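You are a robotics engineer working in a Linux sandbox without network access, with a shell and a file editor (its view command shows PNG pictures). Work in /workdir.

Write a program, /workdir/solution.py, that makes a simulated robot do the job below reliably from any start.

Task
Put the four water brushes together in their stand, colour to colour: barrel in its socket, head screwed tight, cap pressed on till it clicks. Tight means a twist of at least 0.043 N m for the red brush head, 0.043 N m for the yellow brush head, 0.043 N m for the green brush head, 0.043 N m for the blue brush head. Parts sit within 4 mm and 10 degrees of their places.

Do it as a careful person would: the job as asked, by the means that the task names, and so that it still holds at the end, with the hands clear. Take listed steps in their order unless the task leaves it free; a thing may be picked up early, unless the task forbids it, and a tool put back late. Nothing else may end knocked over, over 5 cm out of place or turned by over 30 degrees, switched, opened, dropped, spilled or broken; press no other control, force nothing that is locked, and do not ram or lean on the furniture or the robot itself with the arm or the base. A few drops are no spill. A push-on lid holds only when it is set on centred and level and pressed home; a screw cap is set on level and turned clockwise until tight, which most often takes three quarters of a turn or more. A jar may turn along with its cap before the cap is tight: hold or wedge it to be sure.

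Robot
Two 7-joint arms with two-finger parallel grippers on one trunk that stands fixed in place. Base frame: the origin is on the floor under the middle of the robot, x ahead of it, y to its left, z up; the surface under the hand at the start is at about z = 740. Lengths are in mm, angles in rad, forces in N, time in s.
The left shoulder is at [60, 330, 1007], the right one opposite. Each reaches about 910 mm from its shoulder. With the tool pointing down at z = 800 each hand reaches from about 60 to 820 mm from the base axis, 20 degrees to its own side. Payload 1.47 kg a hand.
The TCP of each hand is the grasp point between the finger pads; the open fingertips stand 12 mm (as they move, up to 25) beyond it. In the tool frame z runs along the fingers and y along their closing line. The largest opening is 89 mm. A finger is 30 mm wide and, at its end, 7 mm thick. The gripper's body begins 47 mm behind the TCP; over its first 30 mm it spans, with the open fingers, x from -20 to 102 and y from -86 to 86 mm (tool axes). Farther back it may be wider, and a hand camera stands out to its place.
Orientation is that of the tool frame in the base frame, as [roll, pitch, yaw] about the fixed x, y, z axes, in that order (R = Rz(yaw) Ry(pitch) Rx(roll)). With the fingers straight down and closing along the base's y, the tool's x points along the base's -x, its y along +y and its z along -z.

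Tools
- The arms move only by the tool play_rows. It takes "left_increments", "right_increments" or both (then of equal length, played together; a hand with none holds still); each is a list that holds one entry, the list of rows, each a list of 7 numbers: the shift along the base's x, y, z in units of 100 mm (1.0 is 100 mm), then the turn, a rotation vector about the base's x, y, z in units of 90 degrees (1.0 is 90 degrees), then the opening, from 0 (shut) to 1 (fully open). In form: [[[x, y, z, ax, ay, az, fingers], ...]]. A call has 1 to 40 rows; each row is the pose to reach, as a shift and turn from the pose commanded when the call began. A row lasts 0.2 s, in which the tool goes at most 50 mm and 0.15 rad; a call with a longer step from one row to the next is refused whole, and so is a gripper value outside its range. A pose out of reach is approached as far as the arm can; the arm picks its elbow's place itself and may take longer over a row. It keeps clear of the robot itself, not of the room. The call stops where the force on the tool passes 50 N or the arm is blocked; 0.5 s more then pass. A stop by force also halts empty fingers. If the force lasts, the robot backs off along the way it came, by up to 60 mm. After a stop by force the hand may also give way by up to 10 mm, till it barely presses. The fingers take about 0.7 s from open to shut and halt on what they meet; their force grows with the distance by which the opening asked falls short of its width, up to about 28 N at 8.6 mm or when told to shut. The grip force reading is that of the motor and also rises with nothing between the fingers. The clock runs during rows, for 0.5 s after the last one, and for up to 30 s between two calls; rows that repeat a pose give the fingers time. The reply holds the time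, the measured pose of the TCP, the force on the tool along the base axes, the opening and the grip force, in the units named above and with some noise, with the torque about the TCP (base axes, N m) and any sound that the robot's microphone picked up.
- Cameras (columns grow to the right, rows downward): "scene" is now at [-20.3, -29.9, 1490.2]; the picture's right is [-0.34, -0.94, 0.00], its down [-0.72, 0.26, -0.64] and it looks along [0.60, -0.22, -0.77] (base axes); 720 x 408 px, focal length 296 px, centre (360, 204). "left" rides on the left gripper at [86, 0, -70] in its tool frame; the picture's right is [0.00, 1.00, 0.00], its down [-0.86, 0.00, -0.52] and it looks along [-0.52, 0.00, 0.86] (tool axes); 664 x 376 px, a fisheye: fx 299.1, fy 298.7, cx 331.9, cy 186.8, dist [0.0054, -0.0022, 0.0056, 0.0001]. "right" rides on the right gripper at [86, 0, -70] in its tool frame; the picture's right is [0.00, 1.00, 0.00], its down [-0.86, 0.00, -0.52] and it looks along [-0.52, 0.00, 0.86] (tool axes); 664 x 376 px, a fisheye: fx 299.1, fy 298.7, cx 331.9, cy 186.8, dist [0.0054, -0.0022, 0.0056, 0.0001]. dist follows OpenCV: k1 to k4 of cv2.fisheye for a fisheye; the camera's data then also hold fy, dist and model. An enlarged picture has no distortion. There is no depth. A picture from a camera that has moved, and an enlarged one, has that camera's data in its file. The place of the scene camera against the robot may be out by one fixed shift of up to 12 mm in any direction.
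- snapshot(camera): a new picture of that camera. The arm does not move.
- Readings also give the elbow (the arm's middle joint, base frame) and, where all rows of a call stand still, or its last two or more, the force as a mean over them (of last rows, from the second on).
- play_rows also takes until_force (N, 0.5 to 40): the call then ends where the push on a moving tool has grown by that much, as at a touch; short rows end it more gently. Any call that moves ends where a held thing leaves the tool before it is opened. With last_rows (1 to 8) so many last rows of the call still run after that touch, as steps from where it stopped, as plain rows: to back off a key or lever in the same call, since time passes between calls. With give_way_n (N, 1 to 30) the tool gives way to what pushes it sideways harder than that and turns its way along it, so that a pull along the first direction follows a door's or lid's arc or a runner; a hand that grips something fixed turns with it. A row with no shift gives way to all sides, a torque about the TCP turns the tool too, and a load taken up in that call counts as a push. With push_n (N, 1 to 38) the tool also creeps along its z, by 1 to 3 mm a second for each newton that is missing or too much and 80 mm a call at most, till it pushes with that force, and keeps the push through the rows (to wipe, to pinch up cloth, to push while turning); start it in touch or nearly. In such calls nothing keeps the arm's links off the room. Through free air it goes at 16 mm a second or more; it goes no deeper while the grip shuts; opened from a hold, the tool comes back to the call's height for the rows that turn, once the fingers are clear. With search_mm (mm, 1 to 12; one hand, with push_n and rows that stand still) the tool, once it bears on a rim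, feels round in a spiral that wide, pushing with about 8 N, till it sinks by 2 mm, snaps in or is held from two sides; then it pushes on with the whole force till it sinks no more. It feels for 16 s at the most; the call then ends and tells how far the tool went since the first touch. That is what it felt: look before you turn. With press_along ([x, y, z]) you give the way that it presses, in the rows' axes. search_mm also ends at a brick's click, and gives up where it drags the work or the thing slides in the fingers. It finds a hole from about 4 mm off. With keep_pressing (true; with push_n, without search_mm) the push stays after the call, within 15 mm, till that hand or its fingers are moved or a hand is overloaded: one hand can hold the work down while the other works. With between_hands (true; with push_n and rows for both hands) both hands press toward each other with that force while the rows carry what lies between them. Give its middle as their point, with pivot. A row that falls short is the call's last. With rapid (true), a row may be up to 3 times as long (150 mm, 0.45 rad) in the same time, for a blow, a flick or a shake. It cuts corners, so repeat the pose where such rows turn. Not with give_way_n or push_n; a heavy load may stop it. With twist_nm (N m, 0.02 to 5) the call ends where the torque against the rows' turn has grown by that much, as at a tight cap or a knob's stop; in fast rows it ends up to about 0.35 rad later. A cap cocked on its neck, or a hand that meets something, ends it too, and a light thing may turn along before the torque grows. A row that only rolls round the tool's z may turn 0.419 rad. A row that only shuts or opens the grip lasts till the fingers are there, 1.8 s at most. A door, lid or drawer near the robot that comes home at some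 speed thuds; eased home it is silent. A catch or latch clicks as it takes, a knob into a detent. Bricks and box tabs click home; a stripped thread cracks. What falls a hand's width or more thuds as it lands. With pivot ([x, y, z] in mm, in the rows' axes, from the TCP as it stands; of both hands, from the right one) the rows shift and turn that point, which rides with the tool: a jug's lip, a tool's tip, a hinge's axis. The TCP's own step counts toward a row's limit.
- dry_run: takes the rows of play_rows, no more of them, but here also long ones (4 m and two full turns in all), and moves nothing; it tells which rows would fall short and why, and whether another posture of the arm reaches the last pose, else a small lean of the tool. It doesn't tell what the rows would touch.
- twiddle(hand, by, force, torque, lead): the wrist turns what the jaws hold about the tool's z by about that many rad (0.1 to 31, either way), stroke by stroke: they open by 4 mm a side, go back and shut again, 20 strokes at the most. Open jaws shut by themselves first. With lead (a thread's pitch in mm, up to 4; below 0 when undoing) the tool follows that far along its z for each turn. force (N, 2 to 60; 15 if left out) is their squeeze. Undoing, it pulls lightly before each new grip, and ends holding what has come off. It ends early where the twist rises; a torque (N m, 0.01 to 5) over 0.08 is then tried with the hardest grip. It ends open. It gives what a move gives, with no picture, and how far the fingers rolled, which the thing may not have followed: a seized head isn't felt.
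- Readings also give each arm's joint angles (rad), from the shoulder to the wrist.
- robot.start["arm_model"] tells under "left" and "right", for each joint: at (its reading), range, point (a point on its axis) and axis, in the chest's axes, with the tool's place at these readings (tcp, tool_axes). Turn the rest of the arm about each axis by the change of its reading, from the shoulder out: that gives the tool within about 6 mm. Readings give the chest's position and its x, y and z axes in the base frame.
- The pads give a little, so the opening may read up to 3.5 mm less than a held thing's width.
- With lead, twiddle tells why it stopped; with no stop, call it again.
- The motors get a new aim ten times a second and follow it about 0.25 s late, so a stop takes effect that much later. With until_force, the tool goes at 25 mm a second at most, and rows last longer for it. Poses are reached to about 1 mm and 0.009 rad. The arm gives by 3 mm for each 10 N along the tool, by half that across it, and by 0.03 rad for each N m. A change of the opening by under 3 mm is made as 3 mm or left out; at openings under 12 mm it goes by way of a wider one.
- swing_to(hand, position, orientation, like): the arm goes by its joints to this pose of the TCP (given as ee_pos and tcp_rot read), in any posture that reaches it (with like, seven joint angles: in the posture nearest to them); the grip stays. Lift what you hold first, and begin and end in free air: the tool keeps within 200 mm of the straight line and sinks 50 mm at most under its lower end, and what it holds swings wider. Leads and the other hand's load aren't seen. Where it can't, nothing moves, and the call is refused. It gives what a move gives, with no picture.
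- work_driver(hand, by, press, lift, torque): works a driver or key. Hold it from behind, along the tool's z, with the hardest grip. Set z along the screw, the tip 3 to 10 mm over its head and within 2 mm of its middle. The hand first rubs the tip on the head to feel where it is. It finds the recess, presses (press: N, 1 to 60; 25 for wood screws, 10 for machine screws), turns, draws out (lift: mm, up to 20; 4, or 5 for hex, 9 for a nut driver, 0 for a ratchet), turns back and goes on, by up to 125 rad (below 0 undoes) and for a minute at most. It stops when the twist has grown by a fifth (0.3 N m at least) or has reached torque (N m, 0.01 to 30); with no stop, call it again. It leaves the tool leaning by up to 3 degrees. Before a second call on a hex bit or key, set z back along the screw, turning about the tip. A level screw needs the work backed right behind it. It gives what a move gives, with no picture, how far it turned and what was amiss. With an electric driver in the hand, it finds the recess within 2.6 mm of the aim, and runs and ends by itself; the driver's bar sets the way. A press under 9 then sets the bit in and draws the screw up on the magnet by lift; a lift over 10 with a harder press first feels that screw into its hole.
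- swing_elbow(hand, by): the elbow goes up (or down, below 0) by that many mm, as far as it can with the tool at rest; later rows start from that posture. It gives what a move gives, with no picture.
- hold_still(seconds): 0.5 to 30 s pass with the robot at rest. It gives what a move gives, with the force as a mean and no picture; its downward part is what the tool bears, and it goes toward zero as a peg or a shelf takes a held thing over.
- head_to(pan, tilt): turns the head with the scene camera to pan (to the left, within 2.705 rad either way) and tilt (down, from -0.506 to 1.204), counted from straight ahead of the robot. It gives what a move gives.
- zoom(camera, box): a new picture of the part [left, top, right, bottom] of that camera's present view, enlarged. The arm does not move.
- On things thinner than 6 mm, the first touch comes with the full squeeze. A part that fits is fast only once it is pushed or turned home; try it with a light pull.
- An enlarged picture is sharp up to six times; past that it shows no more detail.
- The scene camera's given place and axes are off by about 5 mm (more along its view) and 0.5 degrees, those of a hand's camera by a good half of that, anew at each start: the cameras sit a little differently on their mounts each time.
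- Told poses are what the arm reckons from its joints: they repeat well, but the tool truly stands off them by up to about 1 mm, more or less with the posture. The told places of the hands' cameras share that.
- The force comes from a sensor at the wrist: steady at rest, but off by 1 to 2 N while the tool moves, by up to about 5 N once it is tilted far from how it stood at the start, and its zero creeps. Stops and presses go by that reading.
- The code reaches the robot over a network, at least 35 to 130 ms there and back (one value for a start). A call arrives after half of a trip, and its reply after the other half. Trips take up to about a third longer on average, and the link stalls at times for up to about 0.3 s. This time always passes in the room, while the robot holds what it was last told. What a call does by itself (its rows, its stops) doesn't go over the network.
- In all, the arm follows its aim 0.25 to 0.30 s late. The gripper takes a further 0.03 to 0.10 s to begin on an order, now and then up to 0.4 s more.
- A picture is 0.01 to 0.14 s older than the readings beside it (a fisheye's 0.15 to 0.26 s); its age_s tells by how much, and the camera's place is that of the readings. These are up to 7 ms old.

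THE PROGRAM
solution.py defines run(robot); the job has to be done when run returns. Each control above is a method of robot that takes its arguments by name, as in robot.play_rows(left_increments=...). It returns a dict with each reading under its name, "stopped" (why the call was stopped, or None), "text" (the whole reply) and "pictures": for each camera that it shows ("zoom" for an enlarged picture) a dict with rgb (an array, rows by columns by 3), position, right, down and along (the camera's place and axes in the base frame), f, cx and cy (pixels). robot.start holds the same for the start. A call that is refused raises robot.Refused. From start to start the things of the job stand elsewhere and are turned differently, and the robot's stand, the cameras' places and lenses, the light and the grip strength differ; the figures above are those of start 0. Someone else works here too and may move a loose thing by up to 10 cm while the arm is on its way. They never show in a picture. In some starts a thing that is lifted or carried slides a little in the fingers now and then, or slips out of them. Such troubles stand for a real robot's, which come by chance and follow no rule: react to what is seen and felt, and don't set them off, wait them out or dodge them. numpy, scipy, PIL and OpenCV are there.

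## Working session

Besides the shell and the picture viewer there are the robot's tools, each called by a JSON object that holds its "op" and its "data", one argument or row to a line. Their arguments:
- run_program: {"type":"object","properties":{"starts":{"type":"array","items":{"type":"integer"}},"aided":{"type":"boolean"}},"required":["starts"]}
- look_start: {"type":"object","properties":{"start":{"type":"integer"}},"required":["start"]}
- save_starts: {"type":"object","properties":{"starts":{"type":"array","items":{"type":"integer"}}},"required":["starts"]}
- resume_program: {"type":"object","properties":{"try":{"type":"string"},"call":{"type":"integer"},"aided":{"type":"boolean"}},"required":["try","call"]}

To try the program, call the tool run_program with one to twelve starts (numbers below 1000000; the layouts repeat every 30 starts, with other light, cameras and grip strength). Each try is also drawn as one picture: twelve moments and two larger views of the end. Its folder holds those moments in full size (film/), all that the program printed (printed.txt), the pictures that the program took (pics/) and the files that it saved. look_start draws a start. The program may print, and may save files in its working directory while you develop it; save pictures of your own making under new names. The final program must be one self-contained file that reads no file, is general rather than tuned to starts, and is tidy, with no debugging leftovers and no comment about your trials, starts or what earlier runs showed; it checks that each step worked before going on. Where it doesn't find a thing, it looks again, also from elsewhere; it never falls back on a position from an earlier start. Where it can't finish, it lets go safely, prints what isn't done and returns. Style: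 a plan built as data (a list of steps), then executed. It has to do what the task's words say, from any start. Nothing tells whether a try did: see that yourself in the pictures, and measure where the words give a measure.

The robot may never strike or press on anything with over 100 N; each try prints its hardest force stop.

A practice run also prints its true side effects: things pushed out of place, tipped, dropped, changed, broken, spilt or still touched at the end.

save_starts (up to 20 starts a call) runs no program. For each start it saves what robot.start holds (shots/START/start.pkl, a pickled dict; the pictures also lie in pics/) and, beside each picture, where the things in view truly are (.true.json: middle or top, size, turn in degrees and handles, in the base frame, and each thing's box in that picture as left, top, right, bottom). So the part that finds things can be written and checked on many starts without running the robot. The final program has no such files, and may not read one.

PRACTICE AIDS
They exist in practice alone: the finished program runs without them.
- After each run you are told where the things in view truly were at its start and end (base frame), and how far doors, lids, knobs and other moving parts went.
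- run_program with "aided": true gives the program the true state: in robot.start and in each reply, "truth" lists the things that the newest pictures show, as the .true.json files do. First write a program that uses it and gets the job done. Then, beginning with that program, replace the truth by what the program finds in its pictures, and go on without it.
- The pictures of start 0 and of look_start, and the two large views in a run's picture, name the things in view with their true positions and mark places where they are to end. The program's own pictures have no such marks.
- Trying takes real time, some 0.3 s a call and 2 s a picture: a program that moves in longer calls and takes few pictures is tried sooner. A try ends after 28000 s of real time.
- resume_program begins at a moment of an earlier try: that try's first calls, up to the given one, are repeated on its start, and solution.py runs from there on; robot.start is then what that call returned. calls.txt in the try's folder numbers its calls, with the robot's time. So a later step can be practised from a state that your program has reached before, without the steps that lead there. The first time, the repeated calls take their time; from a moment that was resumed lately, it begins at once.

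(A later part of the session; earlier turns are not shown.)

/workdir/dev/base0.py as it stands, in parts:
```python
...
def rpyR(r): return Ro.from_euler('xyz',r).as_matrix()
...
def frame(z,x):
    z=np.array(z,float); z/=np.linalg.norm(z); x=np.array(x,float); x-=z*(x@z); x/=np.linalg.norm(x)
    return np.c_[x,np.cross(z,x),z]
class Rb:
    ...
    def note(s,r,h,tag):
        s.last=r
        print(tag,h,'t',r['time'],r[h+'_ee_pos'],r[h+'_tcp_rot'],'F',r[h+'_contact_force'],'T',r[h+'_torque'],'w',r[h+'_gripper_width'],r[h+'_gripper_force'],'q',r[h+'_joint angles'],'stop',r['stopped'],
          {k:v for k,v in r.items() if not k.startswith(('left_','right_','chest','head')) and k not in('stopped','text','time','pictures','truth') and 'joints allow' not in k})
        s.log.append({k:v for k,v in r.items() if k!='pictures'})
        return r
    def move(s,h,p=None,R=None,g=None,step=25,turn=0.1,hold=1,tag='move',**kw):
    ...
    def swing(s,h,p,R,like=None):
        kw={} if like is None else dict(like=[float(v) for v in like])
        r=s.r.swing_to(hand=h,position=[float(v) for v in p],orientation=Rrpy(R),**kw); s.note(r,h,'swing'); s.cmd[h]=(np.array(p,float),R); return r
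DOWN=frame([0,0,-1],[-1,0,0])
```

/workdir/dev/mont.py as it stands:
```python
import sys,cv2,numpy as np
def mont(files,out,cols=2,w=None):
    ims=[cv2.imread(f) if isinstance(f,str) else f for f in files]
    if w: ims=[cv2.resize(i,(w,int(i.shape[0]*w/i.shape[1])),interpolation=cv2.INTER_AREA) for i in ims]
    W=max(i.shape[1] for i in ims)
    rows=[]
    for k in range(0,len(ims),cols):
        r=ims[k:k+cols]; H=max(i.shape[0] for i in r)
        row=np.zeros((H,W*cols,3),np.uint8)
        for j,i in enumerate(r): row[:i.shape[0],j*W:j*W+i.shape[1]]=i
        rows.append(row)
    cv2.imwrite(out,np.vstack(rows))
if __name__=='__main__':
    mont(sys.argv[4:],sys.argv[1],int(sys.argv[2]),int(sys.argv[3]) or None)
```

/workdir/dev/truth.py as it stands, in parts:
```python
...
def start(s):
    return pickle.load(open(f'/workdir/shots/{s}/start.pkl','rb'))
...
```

View /tmp/m.png

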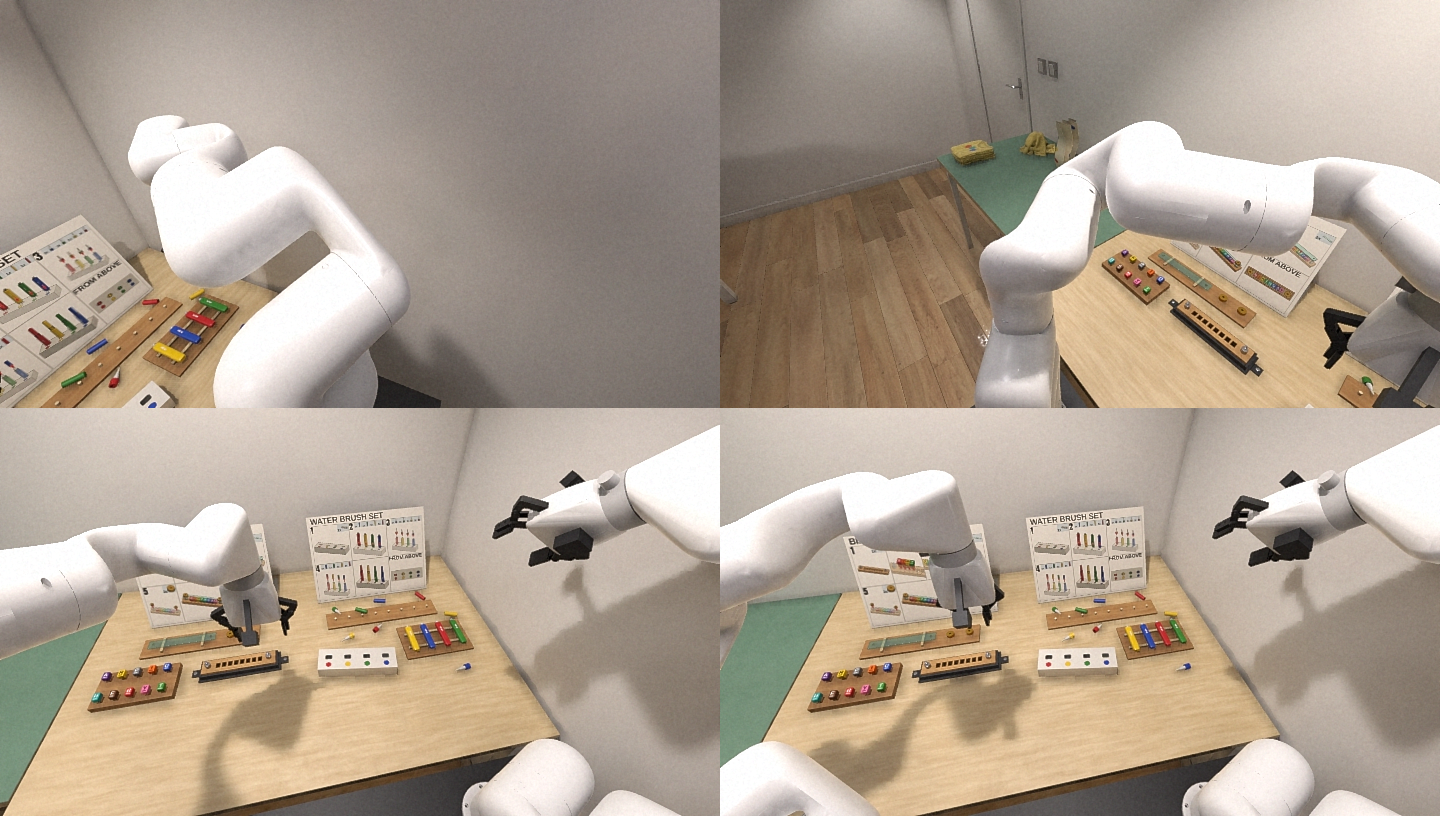

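```bash
cd /workdir; cat > dev/cam0.py <<'E'
import numpy as np, json, cv2
def load(p):
    c=json.load(open(p+'.json')); c['rgb']=cv2.imread(p+'.png')[:,:,::-1].copy()
    for k in('position','right','down','along'): c[k]=np.array(c[k])
    return c
def proj(c,P):
    d=np.asarray(P,float)-c['position']; x=d@c['right']; y=d@c['down']; z=d@c['along']
    if c.get('model')=='fisheye':
        r=np.hypot(x,y)+1e-9; t=np.arctan2(r,z); k=c['dist']; td=t*(1+k[0]*t**2+k[1]*t**4+k[2]*t**6+k[3]*t**8)
        return np.stack([c['cx']+c['f']*td*x/r,c['cy']+c['fy']*td*y/r],-1)
    z=np.maximum(z,1e-3)
    return np.stack([c['cx']+c['f']*x/z,c['cy']+c['f']*y/z],-1)
def ray(c,u,v):
    x=(u-c['cx'])/c['f']; y=(v-c['cy'])/c.get('fy',c['f'])
    if c.get('model')=='fisheye':
        td=np.hypot(x,y); t=td; k=c['dist']
        for _ in range(8): t=td/(1+k[0]*t**2+k[1]*t**4+k[2]*t**6+k[3]*t**8)
        d=c['right']*np.sin(t)*x/td+c['down']*np.sin(t)*y/td+c['along']*np.cos(t)
    else: d=c['right']*x+c['down']*y+c['along']
    return d/np.linalg.norm(d)
def onz(c,u,v,z=740):
    d=ray(c,u,v); return c['position']+d*(z-c['position'][2])/d[2]
def ortho(c,x0,x1,y0,y1,s,z=740):
    X,Y=np.meshgrid(np.arange(x1,x0,-s),np.arange(y1,y0,-s),indexing='ij')
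    uv=proj(c,np.stack([X,Y,np.full_like(X,z,float)],-1)).astype(np.float32)
    return cv2.remap(np.ascontiguousarray(c['rgb']),uv[...,0],uv[...,1],cv2.INTER_LINEAR)
E
python3 - <<'E'
import sys; sys.path.insert(0,'/workdir/dev')
from cam0 import *; from truth import *; from mont import mont
c=load('/workdir/runs/007_start0/pics/009_scene')
for n,(u,v) in dict(br=(441,149),fr=(559,331),bl=(120,186),fl=(0,405),f=(230,407),cardl=(318,195),cardr=(425,182)).items(): print(n,onz(c,u,v).round())
ims=[]
for s in range(30):
    d=start(s); im=ortho(d['pictures']['right'],100,1100,-850,350,3.0)[:,:,::-1].copy()
    for y in(-600,): cv2.line(im,(int((350-y)/3),0),(int((350-y)/3),400),(0,0,255),1)
    cv2.line(im,(0,100),(400,100),(0,0,255),1)
    cv2.putText(im,str(s),(5,20),0,0.7,(0,255,255),2); ims.append(im)
mont(ims[:15],'/tmp/m.png',5); mont(ims[15:],'/tmp/m2.png',5)
E
```

```text
br [ 969. -578.  740.]
fr [ 173. -567.  740.]
bl [986. 710. 740.]
fl [273. 713. 740.]
f [171. 228. 740.]
cardl [787. -22. 740.]
cardr [ 777. -434.  740.]
```

View /tmp/m.png

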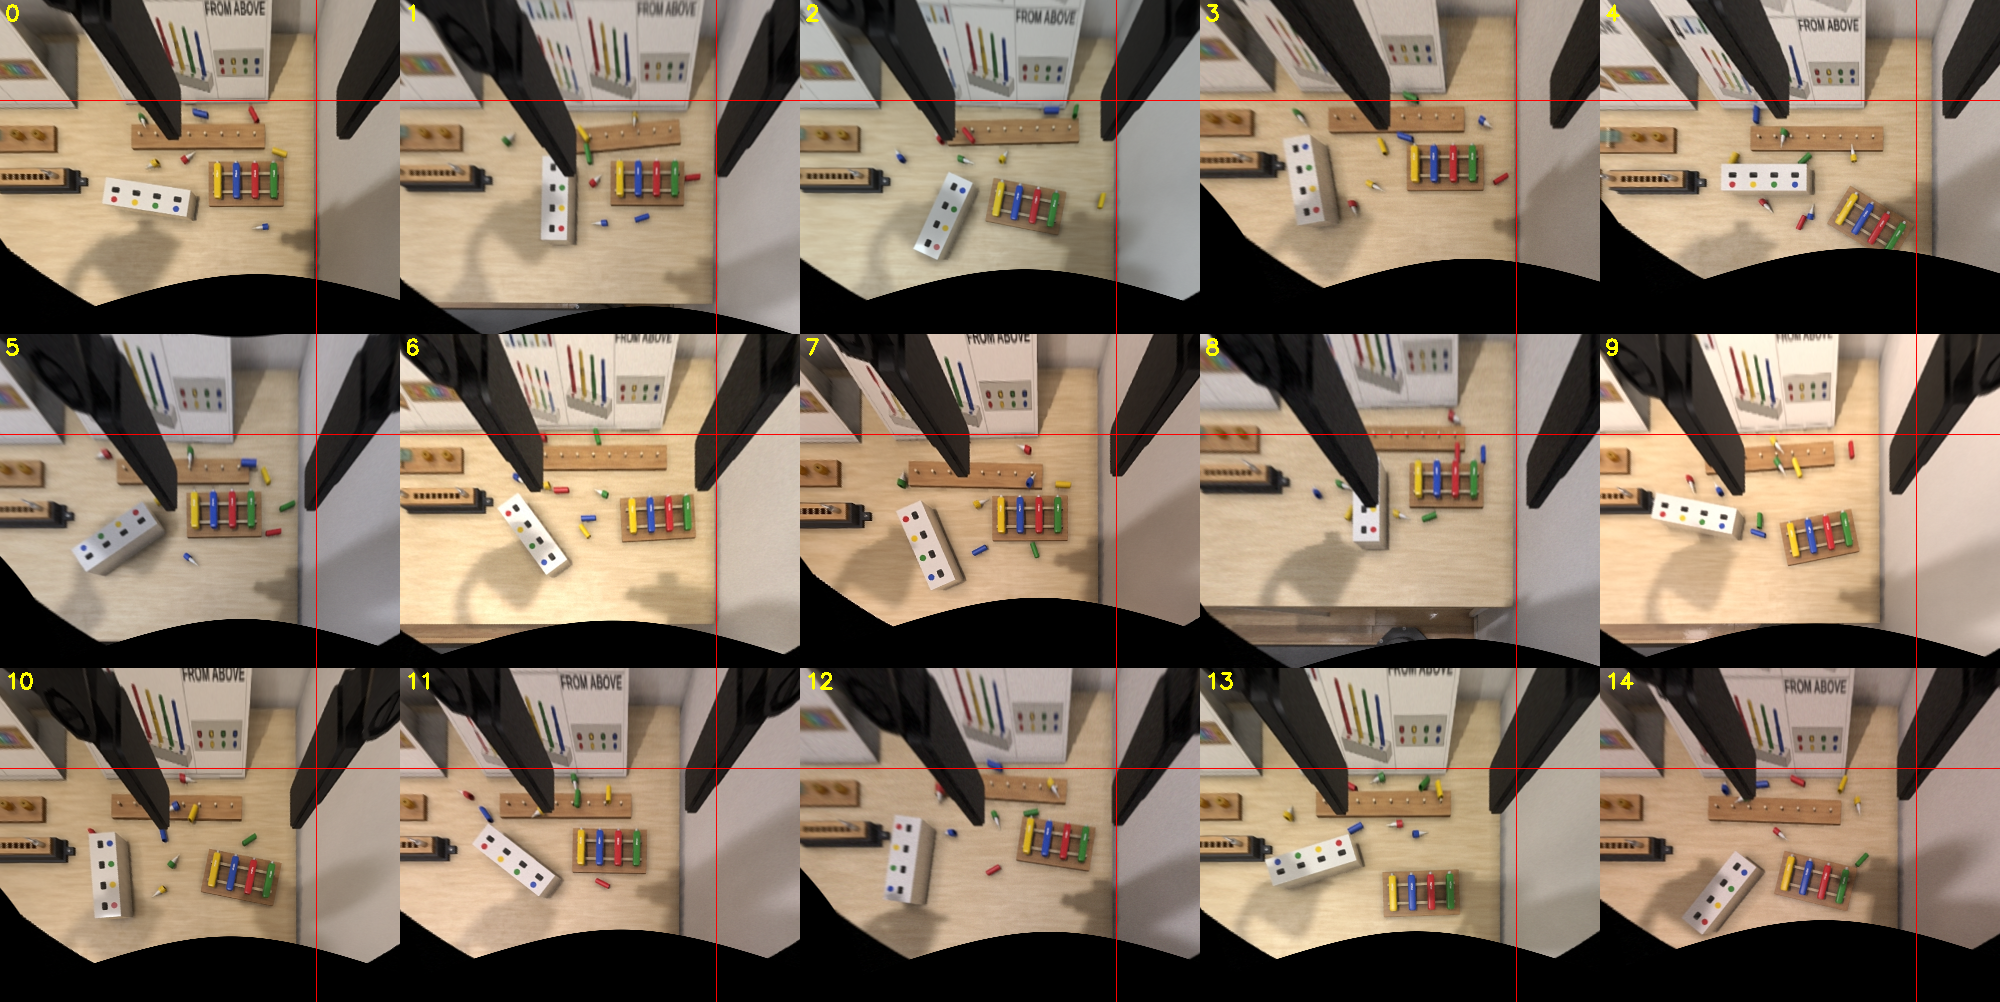

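View /tmp/m2.png

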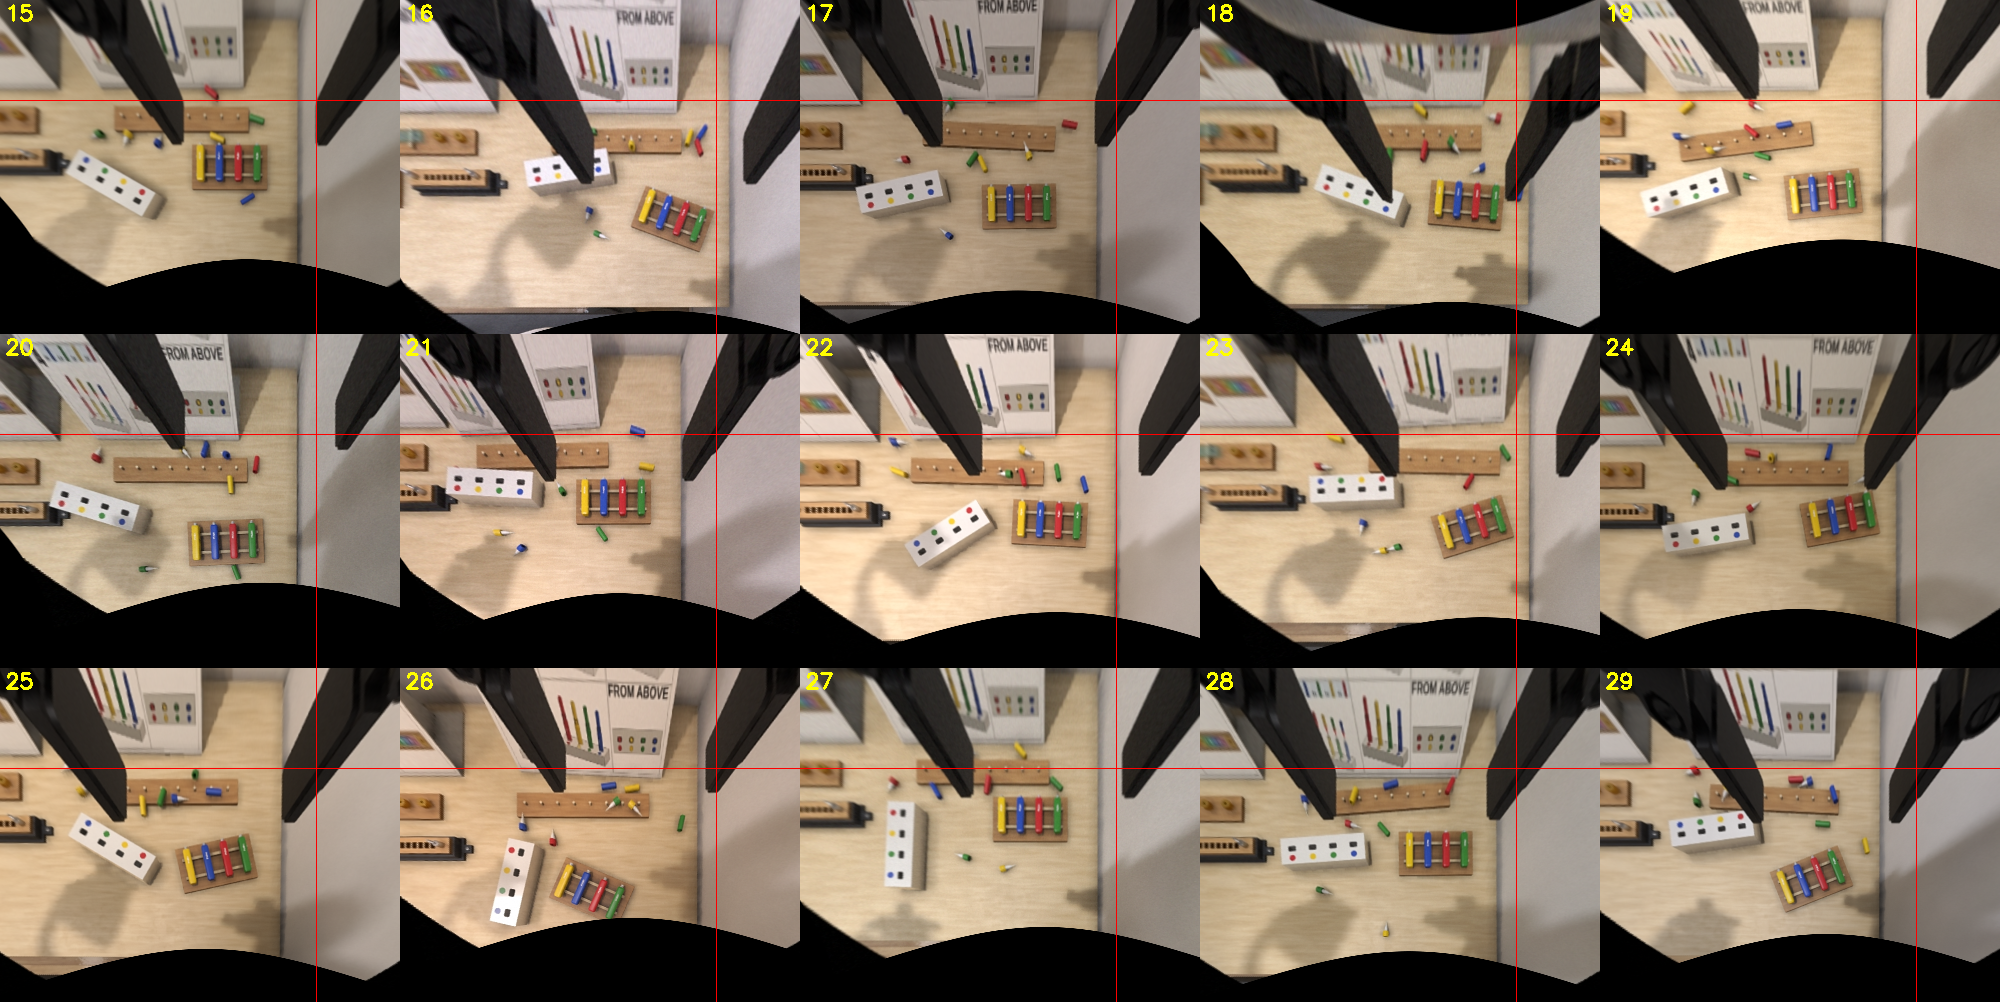

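```bash
cd /workdir; cat > dev/kin0.py <<'E'
SH={'left':np.array([60.,330,1007]),'right':np.array([60.,-330,1007])}
SG={'left':np.array([-1.,1,-1,1,-1,1,-1]),'right':np.ones(7)}
LO=np.array([-3.054,-2.024,-3.054,-0.052,-3.054,-1.658,-3.054]); HI=np.array([3.054,2.059,3.054,3.159,3.054,3.106,3.054])
def Rz(a):
    c,s=np.cos(a),np.sin(a); o=np.zeros_like(c); return np.stack([c,-s,o,s,c,o,o,o,o+1],-1).reshape(np.shape(a)+(3,3))
def Ry(a):
    c,s=np.cos(a),np.sin(a); o=np.zeros_like(c); return np.stack([c,o,s,o,o+1,o,-s,o,c],-1).reshape(np.shape(a)+(3,3))
def fk(h,q):
    q=np.asarray(q,float)*SG[h]
    R2=Rz(q[...,0])@Ry(q[...,1]); R3=R2@Rz(q[...,2]); E=SH[h]+R3@[52.5,0,293]; R4=R3@Ry(q[...,3]); W=E+R4@[-77.5,0,342.5]
    R5=R4@Rz(q[...,4]); R6=R5@Ry(q[...,5]); P=W+R6@[-76,0,247]; R=R6@Rz(q[...,6]+np.pi)
    return dict(R2=R2,R3=R3,E=E,R4=R4,W=W,R5=R5,R6=R6,P=P,R=R)
def ik(h,p,R,n=360):
    q7=np.linspace(-3.05,3.05,n); R6=R@Rz(-q7-np.pi); d=p-R6@[-76,0,247]-SH[h]; L=np.linalg.norm(d,axis=-1); d=d/L[:,None]
    a,b=np.hypot(52.5,293),np.hypot(77.5,342.5)
    with np.errstate(invalid='ignore'):
        q4=np.arctan2(52.5,293)+np.arctan2(77.5,342.5)+np.arccos((L*L-a*a-b*b)/(2*a*b))
        d3=np.array([52.5,0,293])+Ry(q4)@[-77.5,0,342.5]; g=np.arctan2(d3[:,0],d3[:,2]); y5=R6[:,:,1]
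        k=(d*y5).sum(-1); u=y5-k[:,None]*d; m=np.linalg.norm(u,axis=-1); u/=m[:,None]
        ph=np.arccos(-k/m/np.tan(q4-g))
    out=[]
    for s in(1,-1):
        e=np.cos(ph)[:,None]*u+s*np.sin(ph)[:,None]*np.cross(d,u); y3=np.cross(d,e); z3=np.cos(g)[:,None]*d-np.sin(g)[:,None]*e; x3=np.cross(y3,z3)
        R4=np.stack([x3,y3,z3],-1)@Ry(q4)
        q5=np.arctan2(-(y5*R4[:,:,0]).sum(-1),(y5*R4[:,:,1]).sum(-1)); z6=R6[:,:,2]
        q6=np.arctan2((z6*np.cross(y5,R4[:,:,2])).sum(-1),(z6*R4[:,:,2]).sum(-1))
        for t in(1,-1):
            out.append(np.stack([np.arctan2(t*z3[:,1],t*z3[:,0]),t*np.arccos(np.clip(z3[:,2],-1,1)),np.arctan2(t*y3[:,2],-t*x3[:,2]),q4,q5,q6,q7],-1))
    q=np.concatenate(out); q=q[np.all((q>LO)&(q<HI),-1)]
    return q*SG[h]
E
python3 - <<'E'
exec(open('/workdir/dev/base0.py').read()); exec(open('/workdir/dev/kin0.py').read())
np.set_printoptions(precision=3,suppress=True,linewidth=150)
L=pickle.load(open('/workdir/runs/007_start0/log.pkl','rb'))
for r in L[:4]+L[-2:]:
  for h in('left','right'):
    f=fk(h,r[h+'_joint angles']); print(h,f['P']-r[h+'_ee_pos'],Ro.from_matrix(f['R']@rpyR(r[h+'_tcp_rot']).T).as_rotvec(),f['E']-r[h+'_elbow'])
f=fk('right',[0.405,-1.031,-0.51,2.304,-0.127,1.131,0.463]); print(f['E'],f['W'],f['R4'],f['P'])
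q=ik('left',np.array([450,100,1000.]),DOWN); f=fk('left',q); print(len(q),np.abs(f['P']-[450,100,1000]).max(),np.abs(f['R']-DOWN).max())
print(q[np.argmin(np.abs(q-[0.539,-0.077,-0.005,2.032,0.0,1.187,-2.608]).sum(1))])
E
```

```text
left [-0.188  0.188 -0.487] [0.    0.001 0.   ] [-0.386 -0.073  0.27 ]
right [-0.144  0.501 -0.143] [0.001 0.    0.   ] [-0.464  0.149  0.397]
left [-0.138 -0.589 -0.647] [0. 0. 0.] [ 0.069 -0.467  0.21 ]
right [-0.01   0.299 -0.278] [ 0.001 -0.     0.002] [-0.364 -0.21  -0.205]
left [-0.424 -0.752 -0.163] [ 0.    -0.001 -0.004] [-0.252  0.147  0.177]
right [ 0.117 -0.02  -0.348] [0.001 0.002 0.001] [-0.358 -0.257 -0.227]
left [-0.224 -0.252 -0.263] [ 0.    -0.001  0.   ] [-0.252  0.147  0.177]
right [ 0.09   0.299 -0.178] [0.001 0.002 0.001] [-0.364 -0.21  -0.205]
left [-0.607 -0.19   0.06 ] [ 0. -0.  0.] [ 0.021 -0.119  0.32 ]
right [ 0.09   0.299 -0.178] [0.001 0.002 0.001] [-0.364 -0.21  -0.205]
left [-0.607 -0.19   0.06 ] [ 0. -0.  0.] [ 0.021 -0.119  0.32 ]
right [ 0.09   0.299 -0.178] [0.001 0.002 0.001] [-0.364 -0.21  -0.205]
[-139.264 -443.31  1196.895] [ 181.285 -468.61  1338.036] [[ 0.181 -0.113  0.977]
 [ 0.433  0.901  0.024]
 [-0.883  0.419  0.212]] [ 388.29  -404.101 1197.422]
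400 1.0231815394945443e-12 2.211372196648202e-15
[ 0.541 -0.076 -0.008  2.03  -0.001  1.188 -2.608]
```

```bash
cd /workdir; head -12 runs/007_start0/calls.txt; cat dev/base0.py dev/kin0.py > solution.py; cat >> solution.py <<'E'
def run(robot):
    b=Rb(robot)
    for pan,tilt in[(-1.5,0.5),(-2.5,0.5),(2.5,0.5),(-1.9,-0.2)]:
        robot.head_to(pan=pan,tilt=tilt); robot.snapshot(camera='scene')
E
```

```text
1 1.6 s head_to
2 1.7 s snapshot
3 4.2 s head_to
4 4.3 s snapshot
5 6.2 s head_to
6 8.4 s play_rows
7 12.7 s swing_to
8 12.8 s snapshot
9 18.1 s swing_to
10 18.2 s snapshot
11 20.2 s play_rows
12 20.3 s zoom
```

{"op": "resume_program", "data": {
  "try": "runs/007_start0",
  "call": 7,
  "aided": true
}}

```text
start 0: the program ran to its end; ended at 25 s after 8 calls; force stops 0; side effects: none; picture: runs/008_start0/film.png
truly, at the start (base frame, mm): brush stand middle [492.0, -121.0, 760.0], turned -99.0 degrees; red brush barrel middle [547.0, -413.0, 764.0], turned -90.0 degrees; yellow brush barrel middle [547.0, -310.0, 764.0], turned -90.0 degrees; green brush barrel middle [547.0, -465.0, 764.0], turned -90.0 degrees; blue brush barrel middle [547.0, -361.0, 764.0], turned -90.0 degrees; red brush head middle [625.0, -221.0, 748.0], turned -123.0 degrees; red brush cap middle [746.0, -410.0, 747.0], turned -62.0 degrees; yellow brush head middle [600.0, -109.0, 746.0], turned 69.0 degrees; yellow brush cap middle [635.0, -485.0, 748.0], turned -19.0 degrees; green brush head middle [719.0, -94.0, 754.0], turned 15.0 degrees; green brush cap middle [705.0, -178.0, 756.0], turned 131.0 degrees; blue brush head middle [417.0, -426.0, 748.0], turned 97.0 degrees; blue brush cap middle [750.0, -255.0, 748.0], turned -14.0 degrees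; barrel board middle [545.0, -387.0, 748.0], turned -90.0 degrees; stamp frame middle [555.0, 223.0, 774.0], turned -90.0 degrees
truly, at the end (base frame, mm): brush stand middle [492.0, -121.0, 760.0], turned -99.0 degrees; red brush barrel middle [547.0, -413.0, 764.0], turned -90.0 degrees; yellow brush barrel middle [547.0, -310.0, 764.0], turned -90.0 degrees; green brush barrel middle [547.0, -465.0, 764.0], turned -90.0 degrees; blue brush barrel middle [547.0, -361.0, 764.0], turned -90.0 degrees; red brush head middle [625.0, -221.0, 748.0], turned -123.0 degrees; red brush cap middle [746.0, -410.0, 747.0], turned -62.0 degrees; yellow brush head middle [600.0, -109.0, 746.0], turned 69.0 degrees; yellow brush cap middle [635.0, -485.0, 748.0], turned -19.0 degrees; green brush head middle [719.0, -94.0, 754.0], turned 15.0 degrees; green brush cap middle [705.0, -178.0, 756.0], turned 131.0 degrees; blue brush head middle [417.0, -426.0, 748.0], turned 97.0 degrees; blue brush cap middle [750.0, -255.0, 748.0], turned -14.0 degrees; stamp frame middle [555.0, 223.0, 774.0], turned -90.0 degrees; thumb nut middle [680.0, 202.0, 756.0], turned 90.0 degrees; thumb nut middle [680.0, 262.0, 756.0], turned 90.0 degrees
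```

```bash
cd /workdir/runs/008_start0/pics; ls; python3 /workdir/dev/mont.py /tmp/m.png 2 0 $(ls *_scene.png | tail -4)
```

```text
012_scene.json
012_scene.png
014_scene.json
014_scene.png
016_scene.json
016_scene.png
018_scene.json
018_scene.png
```

View /tmp/m.png

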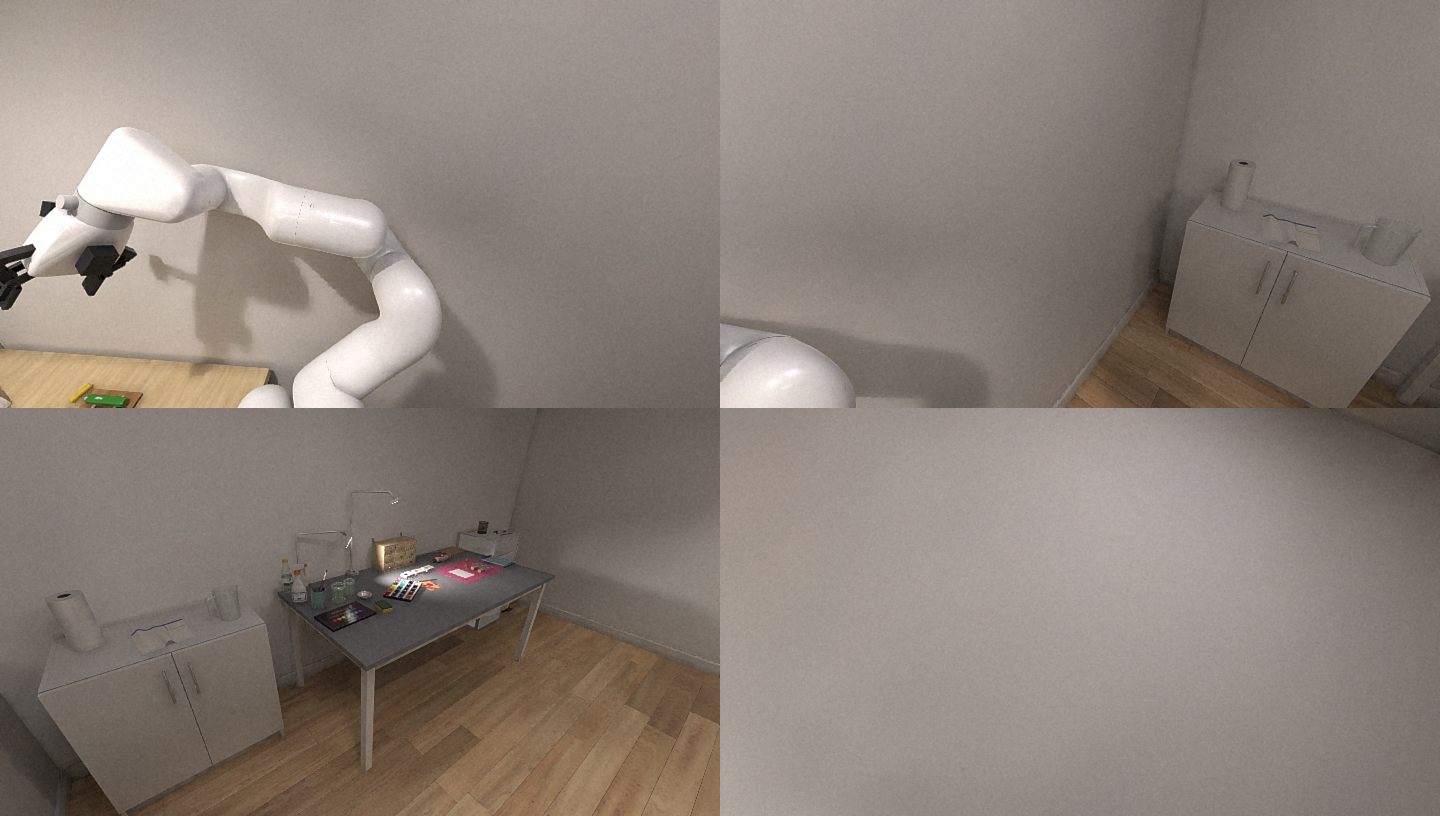

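```bash
cd /workdir; cat > dev/plan0.py <<'E'
def clear0(h,q,wall=-597):
    f=fk(h,q); E=f['E']; F0=E+f['R4']@[-77.5,0,0]
    pts=[(E,150),(F0,110),(f['W'],90),(f['W']+f['R6']@[-76,0,40],90),(f['P']+f['R']@[0,0,-60],100)]
    return np.min([np.minimum(np.minimum(p[...,1]-wall,p[...,2]-740),860-p[...,0])-r for p,r in pts],0)
def goto(b,h,p,R,show=False):
    q0=np.array(b.last[h+'_joint angles']); Q=ik(h,np.array(p,float),R)
    path=q0+(Q-q0)[:,None]*np.linspace(0,1,25)[:,None]
    c=clear0(h,path); cost=np.abs(Q-q0).sum(1)*10-np.minimum(c.min(1),20)*5-np.minimum(c[:,-1],60)+100*np.maximum(0,.25-np.minimum(Q*SG[h]-LO,HI-Q*SG[h])).sum(1)
    for i in np.argsort(cost)[::5][:6]:
        print('try',Q[i].round(2),c[i].min().round(),c[i,-1].round())
        try: return b.swing(h,p,R,Q[i])
        except b.r.Refused as e: print('refused',e)
def camto(c,d,up):
    d=np.array(d,float); d/=np.linalg.norm(d); up=np.array(up,float); up-=d*(up@d); up/=np.linalg.norm(up)
    R=frame(0.8545*d+0.5195*-up,0.8545*up+0.5195*d*-1)
    R=frame(0.8545*d-0.5195*(-up),-0.5195*d-0.8545*(-up))
    return np.array(c,float)-R@[86,0,-70],R
E
cat dev/base0.py dev/kin0.py dev/plan0.py > solution.py; cat >> solution.py <<'E'
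def run(robot):
    b=Rb(robot)
    def shot(cam,box=None):
        r=robot.zoom(camera=cam,box=box) if box else robot.snapshot(camera=cam)
        shots.append((r['pictures'],{k:v for k,v in b.last.items() if k!='pictures'}))
    shots=[]
    goto(b,'left',[480,200,1000],DOWN)
    p,R=camto([480,-100,1040],[0,1,0],[0,0,1]); print(p,R)
    goto(b,'right',p,R)
    shot('right'); 
    robot.head_to(pan=0.6,tilt=0.6); shot('scene')
    for g in (89,30,0):
        b.move('left',g=g,hold=6); shot('right',[252,108,412,268])
    b.move('left',R=frame([0,0,-1],[0,1,0]))
    shot('right'); shot('scene')
    for g in (0,17,30,50,89):
        b.move('left',g=g,hold=6); shot('right',[252,108,412,268])
    b.move('left',g=20,hold=6); shot('right',[302,190,362,250]); shot('left'); shot('left',[232,150,432,350])
    b.move('left',R=DOWN); shot('right',[302,190,362,250])
    for by in (-100,-100):
        b.note(robot.swing_elbow(hand='left',by=by),'left','elbow'); shot('right'); shot('scene')
    goto(b,'left',[480,300,1000],frame([1,-0.3,-0.5],[0,0,-1])); shot('right'); shot('scene')
    pickle.dump(shots,open('shots.pkl','wb'))
E
```

```text
(no output)
```

{"op": "run_program", "data": {
  "starts": [0],
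  "aided": true
}}

```text
start 0: the program ran to its end; ended at 42 s after 44 calls; force stops 0; side effects: none; picture: runs/009_start0/film.png
truly, at the start (base frame, mm): brush stand middle [492.0, -121.0, 760.0], turned -99.0 degrees; red brush barrel middle [547.0, -413.0, 764.0], turned -90.0 degrees; yellow brush barrel middle [547.0, -310.0, 764.0], turned -90.0 degrees; green brush barrel middle [547.0, -465.0, 764.0], turned -90.0 degrees; blue brush barrel middle [547.0, -361.0, 764.0], turned -90.0 degrees; red brush head middle [625.0, -221.0, 748.0], turned -123.0 degrees; red brush cap middle [746.0, -410.0, 747.0], turned -62.0 degrees; yellow brush head middle [600.0, -109.0, 746.0], turned 69.0 degrees; yellow brush cap middle [635.0, -485.0, 748.0], turned -19.0 degrees; green brush head middle [719.0, -94.0, 754.0], turned 15.0 degrees; green brush cap middle [705.0, -178.0, 756.0], turned 131.0 degrees; blue brush head middle [417.0, -426.0, 748.0], turned 97.0 degrees; blue brush cap middle [750.0, -255.0, 748.0], turned -14.0 degrees; barrel board middle [545.0, -387.0, 748.0], turned -90.0 degrees; stamp frame middle [555.0, 223.0, 774.0], turned -90.0 degrees
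truly, at the end (base frame, mm): brush stand middle [492.0, -121.0, 760.0], turned -99.0 degrees; red brush barrel middle [547.0, -413.0, 764.0], turned -90.0 degrees; yellow brush barrel middle [547.0, -310.0, 764.0], turned -90.0 degrees; green brush barrel middle [547.0, -465.0, 764.0], turned -90.0 degrees; blue brush barrel middle [547.0, -361.0, 764.0], turned -90.0 degrees; red brush head middle [625.0, -221.0, 748.0], turned -123.0 degrees; red brush cap middle [746.0, -410.0, 747.0], turned -62.0 degrees; yellow brush head middle [600.0, -109.0, 746.0], turned 69.0 degrees; yellow brush cap middle [635.0, -485.0, 748.0], turned -19.0 degrees; green brush head middle [719.0, -94.0, 754.0], turned 15.0 degrees; green brush cap middle [705.0, -178.0, 756.0], turned 131.0 degrees; blue brush head middle [417.0, -426.0, 748.0], turned 97.0 degrees; blue brush cap middle [750.0, -255.0, 748.0], turned -14.0 degrees; stamp frame middle [555.0, 223.0, 774.0], turned -90.0 degrees; red letter peg middle [507.0, 503.0, 762.0], turned -90.0 degrees; thumb nut middle [680.0, 262.0, 756.0], turned 90.0 degrees
 2.077, -0.033, 1.185, -2.817] stop None {}
move left t 11.2 [479.8, 199.8, 1000.4] [3.142, 0.0, 3.14] F [-0.1, 0.0, 0.3] T [0.0, -0.01, 0.0] w 0.0 22.3 q [0.553, -0.124, -0.239, 2.077, -0.033, 1.185, -2.817] stop None {}
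move left t 15.5 [479.9, 199.8, 1000.1] [-3.14, 0.003, 1.925] F [0.0, -0.1, 0.3] T [0.01, 0.0, 0.0] w 0.0 23.1 q [2.569, -1.794, -0.717, 1.932, -1.489, 2.438, -3.061] stop None {'left hand out of reach, approached as far as the arm can': 'row 13 (row 13: joint 7 at its end (1 is at the shoulder); short by 0.0 mm and 0.07 rad)'}
move left t 17.7 [479.8, 199.8, 1000.2] [-3.14, 0.003, 1.925] F [-0.1, 0.0, 0.3] T [-0.01, -0.02, 0.0] w 0.0 23.1 q [2.569, -1.794, -0.717, 1.932, -1.489, 2.438, -3.061] stop None {}
move left t 20.9 [479.8, 199.8, 1000.1] [-3.14, 0.003, 1.925] F [-0.1, 0.0, 0.3] T [-0.01, -0.01, 0.0] w 16.8 0.0 q [2.569, -1.794, -0.719, 1.932, -1.489, 2.438, -3.061] stop None {}
move left t 23.2 [479.7, 199.9, 1000.1] [-3.14, 0.003, 1.925] F [0.0, 0.2, 0.4] T [-0.04, -0.01, 0.01] w 30.1 0.2 q [2.569, -1.794, -0.719, 1.932, -1.489, 2.438, -3.061] stop None {}
move left t 25.8 [479.7, 199.9, 1000.1] [-3.14, 0.003, 1.925] F [0.0, 0.0, 0.3] T [-0.01, 0.0, 0.0] w 49.9 0.2 q [2.569, -1.794, -0.719, 1.932, -1.489, 2.438, -3.061] stop None {}
move left t 28.3 [479.7, 199.9, 1000.1] [-3.14, 0.003, 1.925] F [0.0, 0.1, 0.1] T [-0.02, 0.0, 0.0] w 88.8 0.0 q [2.569, -1.794, -0.719, 1.932, -1.489, 2.438, -3.061] stop None {}
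move left t 31.1 [479.7, 199.9, 1000.1] [-3.14, 0.003, 1.925] F [0.0, 0.2, 0.3] T [-0.03, -0.01, 0.0] w 19.5 0.0 q [2.569, -1.794, -0.719, 1.932, -1.489, 2.438, -3.061] stop None {}
move left t 35.4 [479.9, 200.2, 999.8] [3.141, 0.0, -2.785] F [-0.2, 0.1, 0.3] T [-0.02, -0.03, 0.0] w 19.5 0.1 q [2.419, -1.642, -0.871, 1.939, -1.358, 2.248, -1.522] stop None {}
elbow left t 36.9 [480.0, 199.9, 999.5] [-3.14, -0.003, -2.787] F [-0.1, 0.0, -0.1] T [-0.02, -0.01, 0.01] w 19.5 0.0 q [2.875, -1.983, -0.41, 1.937, -1.758, 2.758, -1.513] stop None {}
elbow left t 38.1 [479.8, 200.0, 999.6] [3.141, -0.002, -2.787] F [-0.1, -0.1, 0.2] T [0.0, -0.02, 0.0] w 19.5 0.1 q [2.962, -2.014, -0.326, 1.946, -1.85, 2.834, -1.546] stop None {'left hand out of reach, approached as far as the arm can': 'row 1'}
try [ 1.12 -1.76 -1.36  2.86 -2.08  0.87 -2.42] 36.0 71.0
swing left t 41.5 [479.9, 300.0, 1000.1] [3.133, 1.122, 2.845] F [-0.1, 0.1, 0.3] T [0.01, 0.03, -0.01] w 19.5 0.0 q [1.103, -1.651, -1.344, 2.85, -2.075, 0.784, -2.36] stop None {}
```

```bash
cd /workdir/runs/009_start0/; cat > /workdir/dev/sh.py <<'E'
import pickle,cv2,sys
sys.path.insert(0,'/workdir/dev')
from mont import mont
from cam0 import *
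exec(open('/workdir/dev/base0.py').read()); exec(open('/workdir/dev/kin0.py').read())
np.set_printoptions(precision=3,suppress=True,linewidth=150)
E
python3 - <<'E'
exec(open('/workdir/dev/sh.py').read())
S=pickle.load(open('shots.pkl','rb'))
ims=[list(p.values())[0]['rgb'][:,:,::-1] for p,_ in S]
print([(i,list(p)[0]) for i,(p,_) in enumerate(S)])
mont([ims[i] for i in(0,1,5,6,2,4,7,11)],'/tmp/m.png',2)
E
```

```text
[(0, 'right'), (1, 'scene'), (2, 'zoom'), (3, 'zoom'), (4, 'zoom'), (5, 'right'), (6, 'scene'), (7, 'zoom'), (8, 'zoom'), (9, 'zoom'), (10, 'zoom'), (11, 'zoom'), (12, 'zoom'), (13, 'left'), (14, 'zoom'), (15, 'zoom'), (16, 'right'), (17, 'scene'), (18, 'right'), (19, 'scene'), (20, 'right'), (21, 'scene')]
```

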